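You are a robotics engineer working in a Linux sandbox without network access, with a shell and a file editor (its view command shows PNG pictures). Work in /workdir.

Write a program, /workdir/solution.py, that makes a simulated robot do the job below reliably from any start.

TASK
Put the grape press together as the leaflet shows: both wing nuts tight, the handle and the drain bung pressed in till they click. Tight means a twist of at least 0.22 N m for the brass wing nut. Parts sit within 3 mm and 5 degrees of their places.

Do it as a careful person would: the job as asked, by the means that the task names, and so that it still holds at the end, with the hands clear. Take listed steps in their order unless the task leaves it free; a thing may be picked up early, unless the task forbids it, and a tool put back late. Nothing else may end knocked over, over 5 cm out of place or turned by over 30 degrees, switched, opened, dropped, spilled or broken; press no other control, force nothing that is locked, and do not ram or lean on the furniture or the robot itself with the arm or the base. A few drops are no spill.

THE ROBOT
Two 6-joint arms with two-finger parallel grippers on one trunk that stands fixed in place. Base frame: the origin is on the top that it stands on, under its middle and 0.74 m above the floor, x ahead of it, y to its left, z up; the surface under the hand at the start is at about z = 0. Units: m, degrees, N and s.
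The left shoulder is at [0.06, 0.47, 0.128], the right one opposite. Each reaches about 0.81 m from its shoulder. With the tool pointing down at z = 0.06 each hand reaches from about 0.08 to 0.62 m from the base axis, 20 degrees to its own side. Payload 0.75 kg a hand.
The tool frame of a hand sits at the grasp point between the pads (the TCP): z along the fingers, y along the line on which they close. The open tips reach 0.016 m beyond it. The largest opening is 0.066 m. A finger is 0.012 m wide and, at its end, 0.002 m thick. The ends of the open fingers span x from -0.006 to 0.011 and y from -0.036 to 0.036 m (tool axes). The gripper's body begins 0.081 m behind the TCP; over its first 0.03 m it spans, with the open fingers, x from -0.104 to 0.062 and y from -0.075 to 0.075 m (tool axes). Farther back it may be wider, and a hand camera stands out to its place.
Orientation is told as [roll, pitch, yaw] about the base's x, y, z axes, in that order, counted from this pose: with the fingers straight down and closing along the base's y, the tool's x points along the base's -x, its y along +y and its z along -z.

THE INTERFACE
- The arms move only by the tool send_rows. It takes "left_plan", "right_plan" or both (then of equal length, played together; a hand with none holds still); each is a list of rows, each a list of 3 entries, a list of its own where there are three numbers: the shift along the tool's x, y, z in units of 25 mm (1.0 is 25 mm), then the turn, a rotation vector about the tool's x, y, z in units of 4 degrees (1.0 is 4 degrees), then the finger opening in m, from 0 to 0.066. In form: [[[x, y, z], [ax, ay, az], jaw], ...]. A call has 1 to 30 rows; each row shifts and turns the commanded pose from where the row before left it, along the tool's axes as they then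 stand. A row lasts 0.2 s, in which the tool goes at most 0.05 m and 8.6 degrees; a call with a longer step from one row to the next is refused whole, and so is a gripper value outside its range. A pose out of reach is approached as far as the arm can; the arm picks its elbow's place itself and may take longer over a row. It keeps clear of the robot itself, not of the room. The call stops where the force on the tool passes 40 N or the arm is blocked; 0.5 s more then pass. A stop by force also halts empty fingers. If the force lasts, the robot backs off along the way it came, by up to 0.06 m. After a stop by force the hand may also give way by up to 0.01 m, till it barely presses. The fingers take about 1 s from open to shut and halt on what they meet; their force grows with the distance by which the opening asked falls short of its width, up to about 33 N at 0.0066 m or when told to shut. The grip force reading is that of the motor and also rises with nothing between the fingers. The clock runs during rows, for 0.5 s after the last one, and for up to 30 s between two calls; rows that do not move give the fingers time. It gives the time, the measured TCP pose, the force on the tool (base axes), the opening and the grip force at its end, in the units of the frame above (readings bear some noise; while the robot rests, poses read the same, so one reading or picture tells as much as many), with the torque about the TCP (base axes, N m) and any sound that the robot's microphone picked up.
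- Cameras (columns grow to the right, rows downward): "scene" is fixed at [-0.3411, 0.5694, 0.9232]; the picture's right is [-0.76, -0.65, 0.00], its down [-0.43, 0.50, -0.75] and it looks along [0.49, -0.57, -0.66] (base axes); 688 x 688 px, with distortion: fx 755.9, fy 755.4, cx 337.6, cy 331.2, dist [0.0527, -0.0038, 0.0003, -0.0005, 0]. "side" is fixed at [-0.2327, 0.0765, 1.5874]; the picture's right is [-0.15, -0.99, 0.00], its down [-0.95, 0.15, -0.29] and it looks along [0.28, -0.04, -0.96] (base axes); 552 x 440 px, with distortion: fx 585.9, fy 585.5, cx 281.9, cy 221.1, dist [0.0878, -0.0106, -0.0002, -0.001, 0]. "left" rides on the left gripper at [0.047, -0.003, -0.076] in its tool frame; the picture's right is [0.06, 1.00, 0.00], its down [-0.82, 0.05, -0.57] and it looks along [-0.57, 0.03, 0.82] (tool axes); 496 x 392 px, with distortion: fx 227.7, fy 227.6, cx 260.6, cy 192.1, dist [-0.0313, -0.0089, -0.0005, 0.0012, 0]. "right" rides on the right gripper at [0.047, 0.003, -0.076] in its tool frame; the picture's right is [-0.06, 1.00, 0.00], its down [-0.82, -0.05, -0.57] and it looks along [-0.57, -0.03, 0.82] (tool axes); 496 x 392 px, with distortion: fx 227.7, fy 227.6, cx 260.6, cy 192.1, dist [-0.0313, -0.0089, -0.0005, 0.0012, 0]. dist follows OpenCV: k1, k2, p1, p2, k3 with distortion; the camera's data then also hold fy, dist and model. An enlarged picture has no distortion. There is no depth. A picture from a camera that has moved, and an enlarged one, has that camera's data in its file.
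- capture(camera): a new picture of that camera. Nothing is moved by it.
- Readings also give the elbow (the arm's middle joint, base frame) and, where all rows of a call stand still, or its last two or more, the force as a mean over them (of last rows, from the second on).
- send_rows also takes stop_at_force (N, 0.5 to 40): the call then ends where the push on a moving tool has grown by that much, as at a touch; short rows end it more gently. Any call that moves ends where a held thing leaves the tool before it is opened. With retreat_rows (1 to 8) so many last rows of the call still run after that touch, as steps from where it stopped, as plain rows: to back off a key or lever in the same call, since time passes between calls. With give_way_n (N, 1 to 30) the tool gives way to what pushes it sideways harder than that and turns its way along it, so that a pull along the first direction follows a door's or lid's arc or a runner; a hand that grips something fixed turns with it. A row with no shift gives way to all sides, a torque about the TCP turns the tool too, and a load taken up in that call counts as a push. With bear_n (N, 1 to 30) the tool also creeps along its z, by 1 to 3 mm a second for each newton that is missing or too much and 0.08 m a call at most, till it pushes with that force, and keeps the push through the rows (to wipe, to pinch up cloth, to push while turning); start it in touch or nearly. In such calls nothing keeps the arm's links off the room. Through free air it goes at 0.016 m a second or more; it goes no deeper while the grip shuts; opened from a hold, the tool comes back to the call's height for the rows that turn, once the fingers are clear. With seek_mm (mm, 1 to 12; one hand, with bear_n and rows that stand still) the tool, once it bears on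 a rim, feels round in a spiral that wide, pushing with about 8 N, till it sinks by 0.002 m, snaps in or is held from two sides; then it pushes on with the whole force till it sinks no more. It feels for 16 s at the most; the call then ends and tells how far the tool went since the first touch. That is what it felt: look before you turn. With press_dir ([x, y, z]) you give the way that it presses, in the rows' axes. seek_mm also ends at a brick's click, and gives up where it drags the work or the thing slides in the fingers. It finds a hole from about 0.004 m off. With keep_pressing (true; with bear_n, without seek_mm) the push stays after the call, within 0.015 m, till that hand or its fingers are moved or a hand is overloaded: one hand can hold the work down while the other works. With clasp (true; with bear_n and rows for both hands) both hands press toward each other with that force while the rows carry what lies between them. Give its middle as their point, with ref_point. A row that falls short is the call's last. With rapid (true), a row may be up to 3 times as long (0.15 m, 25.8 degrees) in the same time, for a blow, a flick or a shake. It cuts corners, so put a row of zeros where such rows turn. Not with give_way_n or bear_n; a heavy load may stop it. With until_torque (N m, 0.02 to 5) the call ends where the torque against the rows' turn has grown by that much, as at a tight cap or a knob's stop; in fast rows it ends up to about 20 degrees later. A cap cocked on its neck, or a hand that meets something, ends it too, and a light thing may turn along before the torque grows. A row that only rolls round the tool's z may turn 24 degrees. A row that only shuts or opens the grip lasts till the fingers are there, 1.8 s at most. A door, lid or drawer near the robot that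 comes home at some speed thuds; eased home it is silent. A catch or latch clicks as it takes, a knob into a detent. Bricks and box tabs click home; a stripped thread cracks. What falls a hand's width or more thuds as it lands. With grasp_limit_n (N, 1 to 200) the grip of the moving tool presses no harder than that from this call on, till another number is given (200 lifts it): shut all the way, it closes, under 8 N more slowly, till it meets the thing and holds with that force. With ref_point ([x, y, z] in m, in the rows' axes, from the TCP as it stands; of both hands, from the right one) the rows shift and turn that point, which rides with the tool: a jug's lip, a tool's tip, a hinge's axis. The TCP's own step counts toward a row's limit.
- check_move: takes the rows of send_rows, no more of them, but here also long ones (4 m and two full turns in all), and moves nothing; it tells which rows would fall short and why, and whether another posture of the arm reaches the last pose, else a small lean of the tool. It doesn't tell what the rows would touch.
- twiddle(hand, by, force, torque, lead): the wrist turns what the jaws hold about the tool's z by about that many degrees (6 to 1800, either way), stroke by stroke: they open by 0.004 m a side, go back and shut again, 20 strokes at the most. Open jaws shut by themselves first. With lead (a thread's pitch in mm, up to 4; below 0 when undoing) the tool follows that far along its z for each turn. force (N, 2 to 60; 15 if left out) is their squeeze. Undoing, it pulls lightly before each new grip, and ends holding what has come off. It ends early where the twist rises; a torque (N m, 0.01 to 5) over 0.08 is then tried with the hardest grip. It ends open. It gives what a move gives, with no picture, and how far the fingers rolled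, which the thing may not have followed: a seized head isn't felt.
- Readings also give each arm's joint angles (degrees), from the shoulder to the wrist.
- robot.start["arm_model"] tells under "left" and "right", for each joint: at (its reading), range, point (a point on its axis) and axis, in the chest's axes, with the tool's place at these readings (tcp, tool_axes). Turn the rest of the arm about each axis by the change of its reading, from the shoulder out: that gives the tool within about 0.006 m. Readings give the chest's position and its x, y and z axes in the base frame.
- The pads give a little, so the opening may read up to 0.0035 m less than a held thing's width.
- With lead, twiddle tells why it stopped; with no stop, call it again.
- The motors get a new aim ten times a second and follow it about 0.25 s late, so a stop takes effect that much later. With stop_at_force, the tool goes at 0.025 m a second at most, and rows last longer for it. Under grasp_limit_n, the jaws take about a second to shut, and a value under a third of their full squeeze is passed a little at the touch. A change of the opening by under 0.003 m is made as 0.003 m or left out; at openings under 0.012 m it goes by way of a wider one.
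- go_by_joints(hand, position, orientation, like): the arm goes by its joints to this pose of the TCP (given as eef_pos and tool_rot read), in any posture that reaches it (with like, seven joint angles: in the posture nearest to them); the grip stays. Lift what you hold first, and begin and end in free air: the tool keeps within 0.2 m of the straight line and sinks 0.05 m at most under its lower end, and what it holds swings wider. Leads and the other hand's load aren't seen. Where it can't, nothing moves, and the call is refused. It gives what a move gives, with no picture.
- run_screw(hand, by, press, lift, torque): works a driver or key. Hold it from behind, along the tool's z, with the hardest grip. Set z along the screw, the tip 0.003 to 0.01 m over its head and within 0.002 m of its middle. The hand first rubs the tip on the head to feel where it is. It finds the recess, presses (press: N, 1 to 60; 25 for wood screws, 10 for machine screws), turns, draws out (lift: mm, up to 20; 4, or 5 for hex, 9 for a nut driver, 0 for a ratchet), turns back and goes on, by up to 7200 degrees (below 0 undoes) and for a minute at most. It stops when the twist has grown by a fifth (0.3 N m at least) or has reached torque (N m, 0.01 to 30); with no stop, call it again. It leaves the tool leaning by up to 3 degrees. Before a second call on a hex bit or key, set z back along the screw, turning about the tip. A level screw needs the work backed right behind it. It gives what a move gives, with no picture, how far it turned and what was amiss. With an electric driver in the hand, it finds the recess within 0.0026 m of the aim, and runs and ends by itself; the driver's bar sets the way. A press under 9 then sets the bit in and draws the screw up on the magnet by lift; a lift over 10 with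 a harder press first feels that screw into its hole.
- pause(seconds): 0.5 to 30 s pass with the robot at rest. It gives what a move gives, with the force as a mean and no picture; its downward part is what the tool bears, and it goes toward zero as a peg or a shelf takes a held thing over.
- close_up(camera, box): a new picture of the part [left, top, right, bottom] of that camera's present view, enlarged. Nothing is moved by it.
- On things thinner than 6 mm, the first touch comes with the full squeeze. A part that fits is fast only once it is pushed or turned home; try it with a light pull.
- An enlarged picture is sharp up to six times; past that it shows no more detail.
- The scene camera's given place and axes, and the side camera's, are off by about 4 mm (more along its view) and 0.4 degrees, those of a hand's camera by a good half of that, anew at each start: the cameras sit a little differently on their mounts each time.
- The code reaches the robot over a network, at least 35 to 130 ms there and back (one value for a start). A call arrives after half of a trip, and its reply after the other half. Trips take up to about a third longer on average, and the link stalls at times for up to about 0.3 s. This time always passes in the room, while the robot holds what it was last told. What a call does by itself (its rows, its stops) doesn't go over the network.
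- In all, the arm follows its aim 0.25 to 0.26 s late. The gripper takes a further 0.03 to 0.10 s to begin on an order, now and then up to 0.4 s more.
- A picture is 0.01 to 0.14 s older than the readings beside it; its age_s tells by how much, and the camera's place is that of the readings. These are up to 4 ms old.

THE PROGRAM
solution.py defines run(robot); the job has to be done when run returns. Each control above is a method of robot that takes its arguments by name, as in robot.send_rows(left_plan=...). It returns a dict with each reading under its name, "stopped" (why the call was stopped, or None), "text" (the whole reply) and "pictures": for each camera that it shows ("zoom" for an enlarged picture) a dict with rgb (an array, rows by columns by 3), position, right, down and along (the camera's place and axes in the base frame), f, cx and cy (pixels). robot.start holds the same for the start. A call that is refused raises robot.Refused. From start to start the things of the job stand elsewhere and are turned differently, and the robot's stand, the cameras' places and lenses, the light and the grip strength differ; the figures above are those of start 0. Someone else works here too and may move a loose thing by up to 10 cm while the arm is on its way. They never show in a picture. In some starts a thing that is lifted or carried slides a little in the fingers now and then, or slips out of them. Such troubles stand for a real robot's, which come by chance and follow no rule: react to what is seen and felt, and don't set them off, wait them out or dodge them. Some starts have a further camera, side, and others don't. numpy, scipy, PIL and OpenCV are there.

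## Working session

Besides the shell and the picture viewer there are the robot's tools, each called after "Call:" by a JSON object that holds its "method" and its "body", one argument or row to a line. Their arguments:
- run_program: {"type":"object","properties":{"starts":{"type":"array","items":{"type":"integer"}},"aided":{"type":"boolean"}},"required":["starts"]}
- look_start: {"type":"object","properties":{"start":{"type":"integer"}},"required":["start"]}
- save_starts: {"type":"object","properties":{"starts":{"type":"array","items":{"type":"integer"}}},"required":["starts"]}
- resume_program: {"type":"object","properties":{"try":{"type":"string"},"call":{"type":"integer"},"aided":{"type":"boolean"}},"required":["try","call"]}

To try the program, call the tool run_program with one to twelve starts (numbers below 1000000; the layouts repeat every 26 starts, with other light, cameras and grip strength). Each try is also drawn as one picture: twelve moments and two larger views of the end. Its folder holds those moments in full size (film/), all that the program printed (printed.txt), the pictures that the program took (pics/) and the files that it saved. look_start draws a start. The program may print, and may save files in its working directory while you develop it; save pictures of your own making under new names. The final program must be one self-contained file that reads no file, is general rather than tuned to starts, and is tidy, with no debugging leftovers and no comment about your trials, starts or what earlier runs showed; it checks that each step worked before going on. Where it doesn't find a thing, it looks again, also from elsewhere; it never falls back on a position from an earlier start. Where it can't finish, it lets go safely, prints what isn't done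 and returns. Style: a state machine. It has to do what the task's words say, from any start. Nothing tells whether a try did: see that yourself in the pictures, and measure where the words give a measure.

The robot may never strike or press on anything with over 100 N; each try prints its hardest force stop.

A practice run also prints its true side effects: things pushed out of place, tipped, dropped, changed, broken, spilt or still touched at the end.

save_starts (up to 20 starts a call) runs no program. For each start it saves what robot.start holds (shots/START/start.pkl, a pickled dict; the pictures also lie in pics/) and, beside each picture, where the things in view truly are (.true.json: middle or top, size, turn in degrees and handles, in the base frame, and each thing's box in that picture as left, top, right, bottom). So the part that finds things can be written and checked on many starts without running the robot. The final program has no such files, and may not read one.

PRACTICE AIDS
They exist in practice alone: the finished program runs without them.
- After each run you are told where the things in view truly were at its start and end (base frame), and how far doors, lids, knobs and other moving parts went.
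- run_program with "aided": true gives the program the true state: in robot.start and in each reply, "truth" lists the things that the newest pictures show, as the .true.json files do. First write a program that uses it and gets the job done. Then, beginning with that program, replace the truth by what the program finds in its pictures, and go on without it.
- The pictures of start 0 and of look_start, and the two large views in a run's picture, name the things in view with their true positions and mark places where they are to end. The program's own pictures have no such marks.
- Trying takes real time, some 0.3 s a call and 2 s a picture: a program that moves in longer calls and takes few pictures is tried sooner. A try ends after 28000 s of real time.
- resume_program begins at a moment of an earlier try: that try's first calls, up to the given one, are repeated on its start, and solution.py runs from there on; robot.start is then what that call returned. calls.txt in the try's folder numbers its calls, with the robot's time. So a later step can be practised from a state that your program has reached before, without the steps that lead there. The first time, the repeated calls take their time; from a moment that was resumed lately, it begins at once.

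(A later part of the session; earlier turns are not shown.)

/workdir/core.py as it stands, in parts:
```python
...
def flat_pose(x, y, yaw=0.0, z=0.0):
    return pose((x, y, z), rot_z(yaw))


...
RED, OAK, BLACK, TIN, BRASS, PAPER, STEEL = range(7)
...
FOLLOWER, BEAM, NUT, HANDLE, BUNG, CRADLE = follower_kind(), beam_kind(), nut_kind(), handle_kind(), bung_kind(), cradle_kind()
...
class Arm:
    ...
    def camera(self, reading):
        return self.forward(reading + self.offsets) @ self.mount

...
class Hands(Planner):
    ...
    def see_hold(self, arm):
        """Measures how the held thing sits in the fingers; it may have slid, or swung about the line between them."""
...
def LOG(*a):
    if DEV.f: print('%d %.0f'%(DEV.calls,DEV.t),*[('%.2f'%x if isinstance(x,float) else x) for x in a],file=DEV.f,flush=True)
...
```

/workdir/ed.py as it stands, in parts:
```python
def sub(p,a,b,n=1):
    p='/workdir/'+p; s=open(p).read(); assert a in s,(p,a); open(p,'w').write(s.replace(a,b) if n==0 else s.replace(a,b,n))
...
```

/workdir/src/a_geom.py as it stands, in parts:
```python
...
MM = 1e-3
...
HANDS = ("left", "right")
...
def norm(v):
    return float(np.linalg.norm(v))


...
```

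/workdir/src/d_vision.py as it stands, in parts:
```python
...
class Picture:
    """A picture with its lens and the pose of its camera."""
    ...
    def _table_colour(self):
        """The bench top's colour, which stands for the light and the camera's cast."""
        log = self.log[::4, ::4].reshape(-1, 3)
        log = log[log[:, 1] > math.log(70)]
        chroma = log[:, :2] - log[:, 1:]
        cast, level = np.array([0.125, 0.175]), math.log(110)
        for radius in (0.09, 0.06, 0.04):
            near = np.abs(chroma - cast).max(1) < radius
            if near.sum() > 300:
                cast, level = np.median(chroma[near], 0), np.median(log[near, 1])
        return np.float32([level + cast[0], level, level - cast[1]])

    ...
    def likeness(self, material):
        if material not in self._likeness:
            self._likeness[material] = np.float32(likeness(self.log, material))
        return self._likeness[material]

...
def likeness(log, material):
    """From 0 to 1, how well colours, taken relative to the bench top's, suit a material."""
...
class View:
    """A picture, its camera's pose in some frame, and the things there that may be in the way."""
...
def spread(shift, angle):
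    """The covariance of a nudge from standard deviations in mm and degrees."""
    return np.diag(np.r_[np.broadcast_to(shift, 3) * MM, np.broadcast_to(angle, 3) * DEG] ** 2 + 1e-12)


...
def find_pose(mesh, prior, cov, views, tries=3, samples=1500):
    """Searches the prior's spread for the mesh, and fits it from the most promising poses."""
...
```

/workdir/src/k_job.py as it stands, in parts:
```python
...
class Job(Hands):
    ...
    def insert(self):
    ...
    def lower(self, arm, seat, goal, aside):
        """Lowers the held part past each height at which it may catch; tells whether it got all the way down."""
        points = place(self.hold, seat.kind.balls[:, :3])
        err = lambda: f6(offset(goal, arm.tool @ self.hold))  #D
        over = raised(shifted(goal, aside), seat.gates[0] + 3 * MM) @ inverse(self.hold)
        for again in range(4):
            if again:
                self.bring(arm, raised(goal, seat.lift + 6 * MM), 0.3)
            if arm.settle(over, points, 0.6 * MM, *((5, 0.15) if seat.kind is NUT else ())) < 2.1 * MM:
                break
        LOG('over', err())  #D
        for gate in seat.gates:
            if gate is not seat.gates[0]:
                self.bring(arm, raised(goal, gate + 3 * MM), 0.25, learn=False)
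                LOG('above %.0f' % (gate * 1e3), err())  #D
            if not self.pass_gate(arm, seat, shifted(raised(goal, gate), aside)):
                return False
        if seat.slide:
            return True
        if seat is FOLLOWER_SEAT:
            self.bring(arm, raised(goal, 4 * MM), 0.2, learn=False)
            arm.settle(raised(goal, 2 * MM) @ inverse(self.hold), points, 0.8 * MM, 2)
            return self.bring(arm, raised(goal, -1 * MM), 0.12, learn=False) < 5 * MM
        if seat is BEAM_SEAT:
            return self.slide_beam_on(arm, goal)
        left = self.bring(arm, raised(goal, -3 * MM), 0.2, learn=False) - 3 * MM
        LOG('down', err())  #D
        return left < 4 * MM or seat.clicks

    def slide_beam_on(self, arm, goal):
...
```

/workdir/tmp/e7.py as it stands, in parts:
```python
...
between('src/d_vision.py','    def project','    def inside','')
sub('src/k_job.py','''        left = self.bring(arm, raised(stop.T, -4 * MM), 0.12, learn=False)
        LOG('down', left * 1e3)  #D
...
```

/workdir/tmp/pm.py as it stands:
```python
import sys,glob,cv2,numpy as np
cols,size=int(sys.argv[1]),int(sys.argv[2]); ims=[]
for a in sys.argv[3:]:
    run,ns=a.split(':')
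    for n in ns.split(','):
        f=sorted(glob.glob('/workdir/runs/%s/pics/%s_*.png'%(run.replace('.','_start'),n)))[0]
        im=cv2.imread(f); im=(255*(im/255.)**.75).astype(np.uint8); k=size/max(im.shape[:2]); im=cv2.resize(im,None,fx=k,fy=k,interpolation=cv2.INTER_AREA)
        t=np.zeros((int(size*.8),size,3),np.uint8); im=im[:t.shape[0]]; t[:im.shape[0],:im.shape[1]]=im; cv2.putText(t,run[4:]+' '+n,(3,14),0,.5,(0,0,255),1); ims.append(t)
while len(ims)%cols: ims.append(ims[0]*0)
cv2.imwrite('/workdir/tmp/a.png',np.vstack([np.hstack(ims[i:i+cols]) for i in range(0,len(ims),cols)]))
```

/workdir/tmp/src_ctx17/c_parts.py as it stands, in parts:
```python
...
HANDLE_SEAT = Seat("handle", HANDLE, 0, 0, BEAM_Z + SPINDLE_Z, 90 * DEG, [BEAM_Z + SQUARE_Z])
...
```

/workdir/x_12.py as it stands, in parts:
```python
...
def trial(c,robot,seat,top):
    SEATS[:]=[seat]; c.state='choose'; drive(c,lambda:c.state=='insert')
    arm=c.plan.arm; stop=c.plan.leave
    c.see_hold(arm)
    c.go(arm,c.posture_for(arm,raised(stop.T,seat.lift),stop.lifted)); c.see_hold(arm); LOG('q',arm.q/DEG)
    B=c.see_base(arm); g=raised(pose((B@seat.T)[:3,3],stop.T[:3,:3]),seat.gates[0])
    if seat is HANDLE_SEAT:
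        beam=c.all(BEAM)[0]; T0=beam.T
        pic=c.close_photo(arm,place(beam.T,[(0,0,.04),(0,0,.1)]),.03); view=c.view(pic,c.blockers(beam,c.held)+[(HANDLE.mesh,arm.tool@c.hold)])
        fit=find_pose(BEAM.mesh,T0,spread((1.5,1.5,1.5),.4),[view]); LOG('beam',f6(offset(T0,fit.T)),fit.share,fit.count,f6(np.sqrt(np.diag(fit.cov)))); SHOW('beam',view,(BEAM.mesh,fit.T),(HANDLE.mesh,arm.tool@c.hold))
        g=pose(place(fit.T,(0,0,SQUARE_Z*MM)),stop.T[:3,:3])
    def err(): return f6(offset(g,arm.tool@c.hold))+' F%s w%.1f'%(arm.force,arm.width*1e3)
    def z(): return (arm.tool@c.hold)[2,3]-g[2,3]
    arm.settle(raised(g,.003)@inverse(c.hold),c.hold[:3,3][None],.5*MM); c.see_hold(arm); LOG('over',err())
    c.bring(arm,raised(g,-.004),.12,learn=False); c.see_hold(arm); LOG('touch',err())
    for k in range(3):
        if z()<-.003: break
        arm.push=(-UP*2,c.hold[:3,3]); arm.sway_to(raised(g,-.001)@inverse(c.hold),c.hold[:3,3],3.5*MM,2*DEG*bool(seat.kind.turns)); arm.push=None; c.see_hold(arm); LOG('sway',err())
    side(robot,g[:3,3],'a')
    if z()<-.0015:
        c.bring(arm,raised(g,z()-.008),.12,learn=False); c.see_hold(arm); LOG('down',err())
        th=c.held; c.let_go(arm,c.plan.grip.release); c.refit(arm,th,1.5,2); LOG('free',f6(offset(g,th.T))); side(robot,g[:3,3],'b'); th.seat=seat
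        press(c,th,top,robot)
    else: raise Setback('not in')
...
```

View /workdir/tmp/a.png

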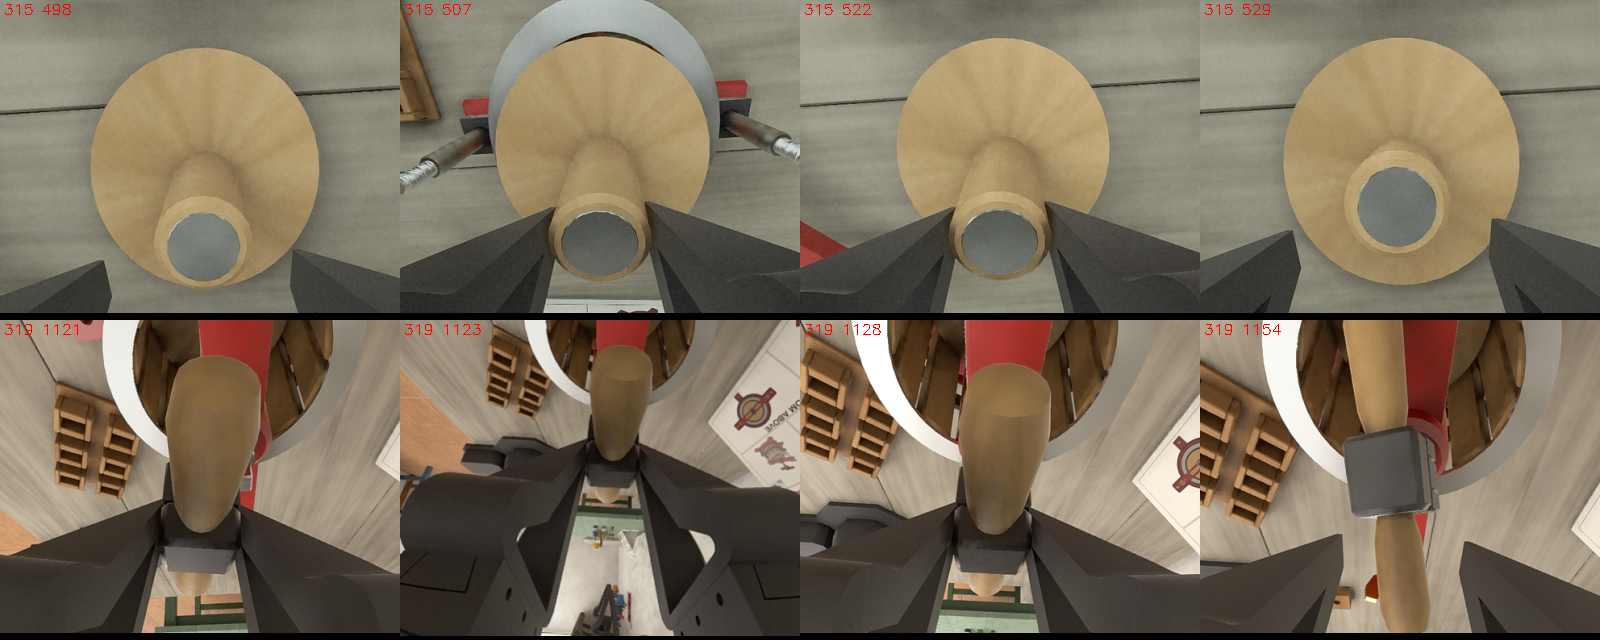

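```bash
cd /workdir; grep -n "def likeness" -B12 -A16 src/b_mesh.py src/d_vision.py | grep -v "self\." | tail -42 | cut -d- -f3- | cut -c1-150; cat > tmp/f315.py <<'E'
import sys; sys.path[:0]=['/workdir']
from core import *
import json,glob
from PIL import Image
np.set_printoptions(precision=2,suppress=True)
def load(run,n,white=None):
    p=glob.glob('/workdir/runs/%s/pics/%03d_*.png'%(run,n))[0]; d=json.load(open(p[:-4]+'.json')); d['rgb']=np.array(Image.open(p).convert('RGB')); return Picture(d,white=white)
def white_of(run,hand):
    ns=sorted(int(os.path.basename(p).split('_')[0]) for p in glob.glob('/workdir/runs/%s/pics/*_%s.png'%(run,hand)))[2:8]
    return np.median([load(run,n).white for n in ns],0)
if __name__=='__main__':
    run='060_start315'; w=white_of(run,'right'); print(w,np.exp(w)-12,np.exp(white_of(run,'left'))-12)
    for n in (498,507,529,584):
        p=load(run,n,w); h,wd=p.rgb.shape[:2]
        for x,y in ((.33,.45),(.5,.22),(.7,.45),(.1,.7)):
            l=p.log[int(y*h),int(x*wd)]; print(n,p.rgb[int(y*h),int(x*wd)],l,l[:2]-l[1:],'%.2f'%float(likeness(l[None,None],OAK).ravel()[0]),end=' | ')
        print()
    p=load(run,584,w); v=View(p,p.camera); f=find_pose(FOLLOWER.mesh,flat_pose(.369,-.33,0),spread(12,3),[v],4,5000); print(f.share,f.count,f.T[:3,3])
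E
./py tmp/f315.py
```

```text
        """Per pixel the direction of the edges near it, as a doubled angle weighted by their strength."""
            gx, gy = (cv2.Sobel(mixed, cv2.CV_32F, *d, scale=0.25) for d in ((1, 0), (0, 1)))
            xx, yy, xy = (gx * gx).sum(2), (gy * gy).sum(2), (gx * gy).sum(2)
            field = np.stack([xx - yy, 2 * xy], 2) / (xx + yy + 0.12 ** 2)[..., None]

src/d_vision.py:46:    def likeness(self, material):

    def pixels(self, points):
        """Where points, given in the camera's axes, show."""
        xy = points[..., :2] / np.maximum(points[..., 2:], 1e-3)
            x, y = xy[..., 0], xy[..., 1]
            r2 = np.minimum(x * x + y * y, 2.5)
            s = 1 + k1 * r2 + k2 * r2 * r2
            xy = np.stack([x * s + 2 * p1 * x * y + p2 * (r2 + 2 * x * x),
                           y * s + p1 * (r2 + 2 * y * y) + 2 * p2 * x * y], -1)



    def __len__(self):


def soft(x):
    return 0.5 + 0.5 * np.tanh(x)


src/d_vision.py:146:def likeness(log, material):
    """From 0 to 1, how well colours, taken relative to the bench top's, suit a material."""
    a, b, v = log[..., 0] - log[..., 1], log[..., 1] - log[..., 2], log[..., 1]
    if material == RED:
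        return soft((a - 0.22) / 0.1) * soft((0.5 * a - b - 0.02) / 0.08)
    if material == OAK:
        return soft((a + b - 0.17) / 0.07) * soft((b - 0.3 * a) / 0.06) * soft((a - 0.3 * b) / 0.05)
    if material == BRASS:
        return soft((b - 1.7 * a - 0.1) / 0.1) * soft((b - 0.22) / 0.1)
    if material == BLACK:
        return soft((-0.26 - v) / 0.18) * soft((0.005 - a - b) / 0.065)
    if material == TIN:
        return soft((-0.04 - a - b) / 0.04) * soft((v + 0.75) / 0.2)
    if material == PAPER:
        return soft((v - 0.22) / 0.1) * soft(-(a + b) / 0.05)
    return np.full(a.shape, 0.6, np.float32)

[4.83 4.7  4.53] [112.65  98.    80.34] [117.56 106.93  92.06]
498 [150 121  76] [ 0.25  0.17 -0.07] [0.08 0.24] 0.53 | 498 [159 132  84] [0.32 0.27 0.05] [0.05 0.22] 0.30 | 498 [150 121  75] [ 0.27  0.2  -0.05] [0.06 0.25] 0.35 | 498 [121 119 102] [0.05 0.16 0.2 ] [-0.11 -0.04] 0.00 | 
507 [138 112  67] [ 0.19  0.12 -0.15] [0.07 0.27] 0.40 | 507 [154 128  81] [0.29 0.24 0.01] [0.05 0.23] 0.31 | 507 [158 131  83] [0.32 0.27 0.05] [0.05 0.22] 0.28 | 507 [112 108  93] [-0.01  0.09  0.12] [-0.1  -0.03] 0.00 | 
529 [147 116  74] [ 0.24  0.15 -0.09] [0.09 0.24] 0.65 | 529 [167 139  95] [0.36 0.32 0.14] [0.04 0.19] 0.27 | 529 [156 129  78] [ 0.3   0.25 -0.02] [0.05 0.27] 0.25 | 529 [118 115  99] [0.05 0.15 0.19] [-0.1  -0.04] 0.00 | 
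584 [148 123  79] [ 0.24  0.19 -0.05] [0.05 0.24] 0.28 | 584 [145 117  74] [ 0.23  0.16 -0.07] [0.06 0.23] 0.44 | 584 [156 128  84] [0.29 0.24 0.03] [0.05 0.21] 0.36 | 584 [116 115  96] [0.03 0.15 0.17] [-0.12 -0.02] 0.00 | 
0.3313625203805109 566 [ 0.37 -0.34  0.  ]
```

```bash
cd /workdir; cat > tmp/wh.py <<'E'
import sys; sys.path[:0]=['/workdir','/workdir/tmp']
from f315 import *
from multiprocessing import Pool
def new(log):
    log = log[::4, ::4].reshape(-1, 3)
    log = log[log[:, 1] > math.log(70)]
    chroma = log[:, :2] - log[:, 1:]
    usual = np.array([0.125, 0.175])
    grid = usual + np.array(list(itertools.product(np.linspace(-0.16, 0.16, 17), repeat=2)))
    counts = [(np.abs(chroma - cast).max(1) < 0.03).sum() * math.exp(-0.5 * (norm(cast - usual) / 0.09) ** 2) for cast in grid]
    cast, level = grid[np.argmax(counts)], math.log(110)
    for radius in (0.06, 0.04):
        near = np.abs(chroma - cast).max(1) < radius
        if near.sum() > 300: cast, level = np.median(chroma[near], 0), np.median(log[near, 1])
    return np.r_[cast,level]
def one(a):
    run,hand=a
    ns=sorted(int(os.path.basename(p).split('_')[0]) for p in glob.glob('/workdir/runs/%s/pics/*_%s.png'%(run,hand)))
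    ns=ns[2:8] if hand in HANDS else ns[1:2]
    P=[load(run,n) for n in ns]
    if not P: return None
    old=np.array([[p.white[0]-p.white[1],p.white[1]-p.white[2],p.white[1]] for p in P]); nw=np.array([new(p.log+p.white) for p in P])
    return run,hand,old,nw
if __name__=='__main__':
    cv2.setNumThreads(1)
    runs=[os.path.basename(r) for k in ('052','053','054','056','057','058','059','060') for r in sorted(glob.glob('/workdir/runs/%s_*'%k))]
    R=[r for r in Pool(os.cpu_count()).map(one,[(r,h) for r in runs for h in HANDS+('scene','side')]) if r]
    for grp in (HANDS,('scene','side')):
        M=np.array([np.median(r[3],0) for r in R if r[1] in grp]); print(grp,len(M),'mean',M.mean(0),'sd',M.std(0),'min',M.min(0),'max',M.max(0))
    n=0
    for run,hand,old,nw in R:
        if np.abs(old-nw)[:,:2].max()>0.025 and n<25: n+=1; print(run[-3:],hand,'old',np.median(old,0),'new',np.median(nw,0),'scatter old %.2f new %.2f'%(np.ptp(old[:,:2],axis=0).max(),np.ptp(nw[:,:2],axis=0).max()))
    print(sum(np.abs(r[2]-r[3])[:,:2].max()>0.025 for r in R),len(R))
E
timeout 200 ./py tmp/wh.py; grep -n "HANDLE_SEAT =" src/c_parts.py; for f in runs/05[6789]_*/log.txt; do awk '/== handle/{f=1} /== bung/{f=0} f&&($3=="gate"||$3=="sway"||$3=="more"){g=$6} f&&$3=="down"{d=$6} f&&$3=="seated"&&!s{s=1; for(i=1;i<=NF;i++) if($i=="high") h=$(i+1)} END{sub(/\|.*/,"",g); sub(/\|.*/,"",d); printf "%s/%s/%s  ", g,d,h}' $f; done
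```

```text
('left', 'right') 146 mean [0.11 0.18 4.83] sd [0.03 0.03 0.12] min [0.01 0.1  4.52] max [0.27 0.31 5.12]
('scene', 'side') 146 mean [0.11 0.18 4.77] sd [0.03 0.03 0.13] min [0.01 0.1  4.52] max [0.22 0.24 5.34]
147 left old [0.11 0.18 5.  ] new [0.11 0.18 5.  ] scatter old 0.07 new 0.01
148 left old [0.11 0.17 4.63] new [0.11 0.17 4.61] scatter old 0.06 new 0.03
156 left old [0.16 0.18 4.79] new [0.16 0.18 4.77] scatter old 0.07 new 0.07
157 scene old [0.05 0.11 5.19] new [0.11 0.19 4.71] scatter old 0.00 new 0.00
159 left old [0.08 0.18 4.76] new [0.08 0.18 4.76] scatter old 0.07 new 0.00
174 left old [0.13 0.21 4.84] new [0.13 0.21 4.8 ] scatter old 0.08 new 0.01
186 left old [0.1  0.21 4.75] new [0.1  0.21 4.73] scatter old 0.04 new 0.01
192 left old [0.1  0.19 5.05] new [0.1  0.19 4.99] scatter old 0.08 new 0.00
233 left old [0.19 0.21 4.7 ] new [0.19 0.21 4.7 ] scatter old 0.01 new 0.06
235 left old [0.21 0.23 5.04] new [0.27 0.31 4.87] scatter old 0.10 new 0.07
235 scene old [0.09 0.11 5.14] new [0.14 0.18 4.8 ] scatter old 0.00 new 0.00
241 scene old [0.1  0.11 5.28] new [0.15 0.19 4.89] scatter old 0.00 new 0.00
251 left old [0.14 0.23 4.8 ] new [0.14 0.23 4.78] scatter old 0.03 new 0.00
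252 left old [0.11 0.18 4.79] new [0.11 0.18 4.78] scatter old 0.07 new 0.00
260 left old [0.11 0.18 4.8 ] new [0.11 0.18 4.78] scatter old 0.07 new 0.00
266 left old [0.11 0.15 4.86] new [0.11 0.15 4.86] scatter old 0.00 new 0.07
277 left old [0.16 0.19 4.78] new [0.16 0.19 4.76] scatter old 0.05 new 0.00
285 right old [0.17 0.27 4.73] new [0.17 0.27 4.72] scatter old 0.08 new 0.08
285 scene old [0.1  0.13 5.03] new [0.15 0.2  4.73] scatter old 0.00 new 0.00
304 left old [0.12 0.19 4.95] new [0.12 0.19 4.94] scatter old 0.07 new 0.01
312 left old [0.1  0.16 4.76] new [0.1  0.16 4.76] scatter old 0.07 new 0.00
315 right old [0.12 0.18 4.7 ] new [0.01 0.14 4.72] scatter old 0.11 new 0.00
317 left old [0.12 0.19 4.84] new [0.12 0.19 4.77] scatter old 0.07 new 0.07
319 left old [0.11 0.18 4.76] new [0.11 0.18 4.71] scatter old 0.06 new 0.00
319 side old [0.17 0.16 5.15] new [0.22 0.23 4.64] scatter old 0.00 new 0.00
28 292
265:HANDLE_SEAT = Seat("handle", HANDLE, 0, 0, BEAM_Z + SPINDLE_Z, 90 * DEG, [BEAM_Z + SQUARE_Z])
-10.8/2.1/-0.00  -3.6/0.7/0.61  -12.9/0.6/0.19  -9.8/-0.4/-0.38  -7.4/4.3/-0.36  -9.3/0.8/1.43  -12.6/0.7/0.77  -12.5/0.6/0.86  -6.4/-0.6/0.96  -10.5/0.7/1.15  -9.9/1.5/1.18  -5.3/1.7/0.90  -5.7//0.99  -3.6/0.3/0.59  -5.0/0.3/0.77  -6.8//0.77  -13.5/-0.6/-0.94  -8.6/2.2/1.39  -7.8/0.2/0.63  -12.2/0.3/0.69  -9.8/0.8/0.94  -6.8/0.5/1.12  -7.5/-0.5/-0.99  -11.3/0.8/-0.27  -11.9/1.1/-0.17  -4.8//1.74  -7.7/0.9/1.74  -9.9//0.78  -7.0/0.6/0.77  -11.1/1.6/0.93  -5.1/-0.3/0.80  -13.1/0.5/0.45  -13.0/0.7/0.39  
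```

```bash
cd /workdir; cat > tmp/e8.py <<'E'
import sys; sys.path.insert(0,'/workdir')
from ed import *
sub('src/d_vision.py','''        cast, level = np.array([0.125, 0.175]), math.log(110)
        for radius in (0.09, 0.06, 0.04):
''','''        usual = np.array([0.12, 0.18])

        def support(cast):
            return (np.abs(chroma - cast).max(1) < 0.03).sum() * math.exp(-0.5 * (norm(cast - usual) / 0.09) ** 2)
        casts = usual + list(itertools.product(np.linspace(-0.16, 0.16, 17), repeat=2))
        cast, level = max([usual, *casts], key=support), math.log(110)
        for radius in (0.06, 0.04):
''')
sub('src/k_job.py','''        return left < 4 * MM or seat.clicks
''','''        if seat is HANDLE_SEAT:
            self.see_hold(arm)
            LOG('held down', err())  #D
            return arm.clicked or (arm.tool @ self.hold - goal)[2, 3] < 6 * MM
        return left < 4 * MM
''')
E
python3 tmp/e8.py; python3 build.py; grep -n "SQUARE_Z *[,=]" src/c_parts.py | head -2; sed -n '/^1145/,/^1154/p' runs/060_start319/calls.txt | cut -c1-150; ./py -c "
import sys; sys.path[:0]=['tmp']
from f315 import *
for n in (1130,1132,1135,1145,1147,1149,1154): print(n,load('060_start319',n).camera[:3,3]*1e3)
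run='060_start315'; w=white_of(run,'right'); p=load(run,584,w); f=find_pose(FOLLOWER.mesh,flat_pose(.369,-.33,0),spread(12,3),[View(p,p.camera)],4,5000); print(f.share)
t=time.time(); p._table_colour(); print(time.time()-t)"; cat runs/060_start336/printed.txt | head -3; grep -n "def nut_kind" -A18 src/c_parts.py | cut -c1-170; Z=$(ls runs/060_start336/pics | grep zoom.png | sort -n | awk -F_ '$1>500 && $1<860{print $1}' | tr '\n' ' '); echo $Z; for f in 057_start261 059_start279 059_start283; do grep -B4 "lies another way" runs/$f/log.txt | cut -c1-170; done
```

```text
10:BAR_Z, SPINDLE_Z, SQUARE_Z = 39.0, 73.0, 87.0
160:              lathe([(7.5, 0), (7.5, SPINDLE_Z)], STEEL, 16), block(10, 10, 60, SQUARE_Z, STEEL)]
1145 2086.1 s capture
1146 2086.3 s capture
1147 2093.2 s send_rows
1148 2093.3 s close_up
1149 2093.8 s close_up
1150 2096.8 s send_rows
1151 2099.6 s send_rows
1152 2099.8 s close_up
1153 2100.1 s close_up
1154 2103.0 s send_rows
1130 [294.8  26.3 266.5]
1132 [293.5  26.8 266.4]
1135 [293.7  27.  266.4]
1145 [291.8  26.2 265.6]
1147 [293.2  26.5 266.3]
1149 [294.1  21.2 262.9]
1154 [292.1  38.3 310.8]
0.7217133930249086
0.0024871826171875
Setback in take: the wing nut lies another way
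Setback in take: the fingers missed the wing nut
Setback in take: the fingers missed the wing nut
172:def nut_kind():
173-    wing = [(8.5, 1), (16, 4.1), (20.3, 13), (19.4, 21.1), (12.9, 22.1), (8.5, 10.9)]
174-    wing = loft([np.array([(x, y, z) for x, z in wing]) for y in (2.2, -2.2)], BRASS)
175-    pieces = [lathe([(9.3, 0), (9.3, 11)], BRASS), hole(circle(4.2, 11, 12), BRASS), wing, wing.moved(R=rot_z(math.pi))]
176-    grips = [Grip((0, 0, 13), X, -Z, tilt, 40.4, 54, cost, pinch=11.5 * Z)
177-             for tilt, cost in ((0, 0), (4, 1), (-4, 1), (12, 2.2), (20, 3), (-12, 2.2), (-20, 3))]
178-    grips += [Grip((0, 0, 15), X, -Z, tilt, 40.4, 56, 1, False) for tilt in (-30, 30)]
179-    grips += [Grip((0, 0, 7.5), Y, -Z, tilt, 18.6, 30, 0.5, False, PINCH + 3.5 * Z) for tilt in (0, 20, -25)]
180-    grips += [RoughGrip((0, 0, height), rot_z(side * slant * DEG) @ X, -Z, tilt, width, width + 14, cost)
181-              for slant, height, width, cost in ((13, 14, 40, 1.5), (34, 8.5, 34, 3), (56, 8, 22, 2), (73, 8, 19, 1.5))
182-              for side in (1, -1) for tilt in (0, -30, 30)]
183-    grips += [Grip((0, 0, 10.5), X, -Z, tilt, 40.4, 54, 1, False, PINCH + 2 * Z) for tilt in (-150, -120, -78, 76, 86, 120, 150)]
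184-    grips += [RoughGrip((0, 0, 15), rot_z(slant * DEG) @ X, -Z, tilt, 40, 54, 2, PINCH + Z * (1.3 if abs(tilt) < 80 else -1))
185-              for slant in (17, -17) for tilt in (-90, -66, -54, 54, 66, 90)]
186-    return Kind("wing nut", pieces, [tube(9.3, 0, 11), box(40.4, 4.4, 3, 22)], 2, mass=0.03, centre_z=9, grips=grips,
187-                fallen=[(90, 19), (90, -19), (123, 0), (180, 0)], set_downs=((0, 0), (0, 30), (1, 0), (2, 0), (3, 0)))
188-
189-
190-def handle_kind():
503 505 507 515 518 527 529 538 540 550 557 565 568 572 581 584 630 632 640 641 643 644 646 653 661 663 666 668 675 682 695 703 709 716 723 730 736 744 750 756 763 772 776 779 787 794 802 806 814 817 826 844 847 855 858
465 904 snap recover right [ 0.05 -0.3   0.06] w 11.00
465 904 share [('l', 0, 99), ('r', 0, np.float64(0.3))]
465 904 == relay wing nut right grip 17 4.18 [ 0.03 -0.33  0.  ] [0.1  0.06 0.  ]
467 918 refit wing nut [-3.4 -5.7 0.5|-0.9 0.1 -6.5] 0.26 539 0.26 0.26 0.25 0.63 0.63 0.63 0.37 0.26 0.27
467 918 SETBACK take left wing nut the wing nut lies another way ['grasp']
552 1037 down 7.81
555 1041 share [('l', 0, np.float64(0.1)), ('r', 0, np.float64(3.8))]
555 1041 == left wing nut left grip 0 0.12 [0.13 0.   0.  ] [0.29 0.19 0.18]
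557 1049 refit wing nut [-1.8 -4.4 2.1|0.4 0.5 1.5] 0.28 517 0.31 0.31 0.30 0.29 0.37 0.65 0.64 0.60 0.35
557 1049 SETBACK take left wing nut the wing nut lies another way ['grasp']
549 1050 seated [0.4 1.0 -2.0|0.1 -1.3 -0.1] high -1.65 False
549 1050 share [('l', 0, 99), ('r', 0, np.float64(3.1))]
549 1050 == relay wing nut right grip 11 1.24 [ 0.13 -0.32 -0.  ] [0.13 0.   0.  ]
552 1059 refit wing nut [1.0 3.1 2.9|0.1 -0.1 9.0] 0.43 295 0.45 0.76 0.76 0.76 0.54 0.45 0.44 0.43 0.45
552 1059 SETBACK take left wing nut the wing nut lies another way ['grasp']
```

```bash
cd /workdir; python3 - <<'E'
import sys; sys.path.insert(0,'/workdir')
from ed import *
sub('src/k_job.py','(arm.tool @ self.hold - goal)[2, 3] < 6 * MM','norm((arm.tool @ self.hold - goal)[:3, 3]) < 6.5 * MM')
E
python3 build.py final; python3 tmp/lint.py | grep -v "unused local"; cp solution.py tmp/final_b.py; Z=$(ls runs/060_start336/pics | grep zoom.png | sort -n | awk -F_ '$1>470 && $1<690{print $1}' | tail -32 | paste -sd,); ./py tmp/pm.py 8 200 060.336:$Z
```

```text
unused top: ['run']
unused methods: []
attrs once: []
long []
['print(f"Setback in {self.state}: {trouble}"[:70])', 'print("Not done:", seat.name)', 'print("Not done: centring the top hoop")']
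```

View /workdir/tmp/a.png

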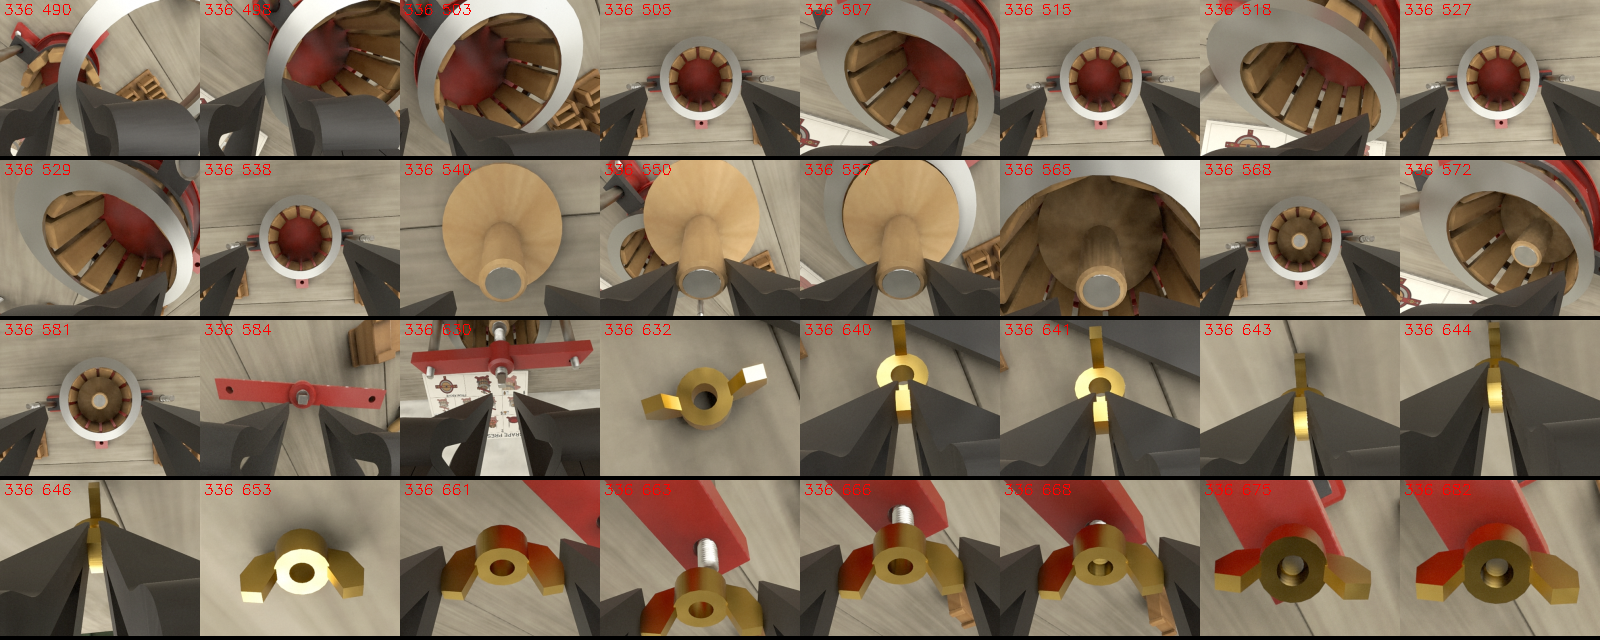

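```bash
cd /workdir; cmp solution.py tmp/final_b.py && echo same; ls; wc -l solution.py
```

```text
same
__pycache__
build.py
core.py
dev.py
dims.py
ed.py
hooks.py
kin0.py
lg
mv.py
mv2.py
pics
py
runs
sb
shots
solution.py
src
start0
tmp
tools_m.py
x_1.py
x_10.py
x_11.py
x_12.py
x_13.py
x_14.py
x_15.py
x_16.py
x_17.py
x_18.py
x_19.py
x_2.py
x_20.py
x_3.py
x_4.py
x_5.py
x_6.py
x_7.py
x_8.py
x_9.py
x_all.py
x_drop.py
x_exp.py
x_hang.py
x_look.py
x_probe.py
x_set.py
x_steps.py
x_survey.py
2786 solution.py
```

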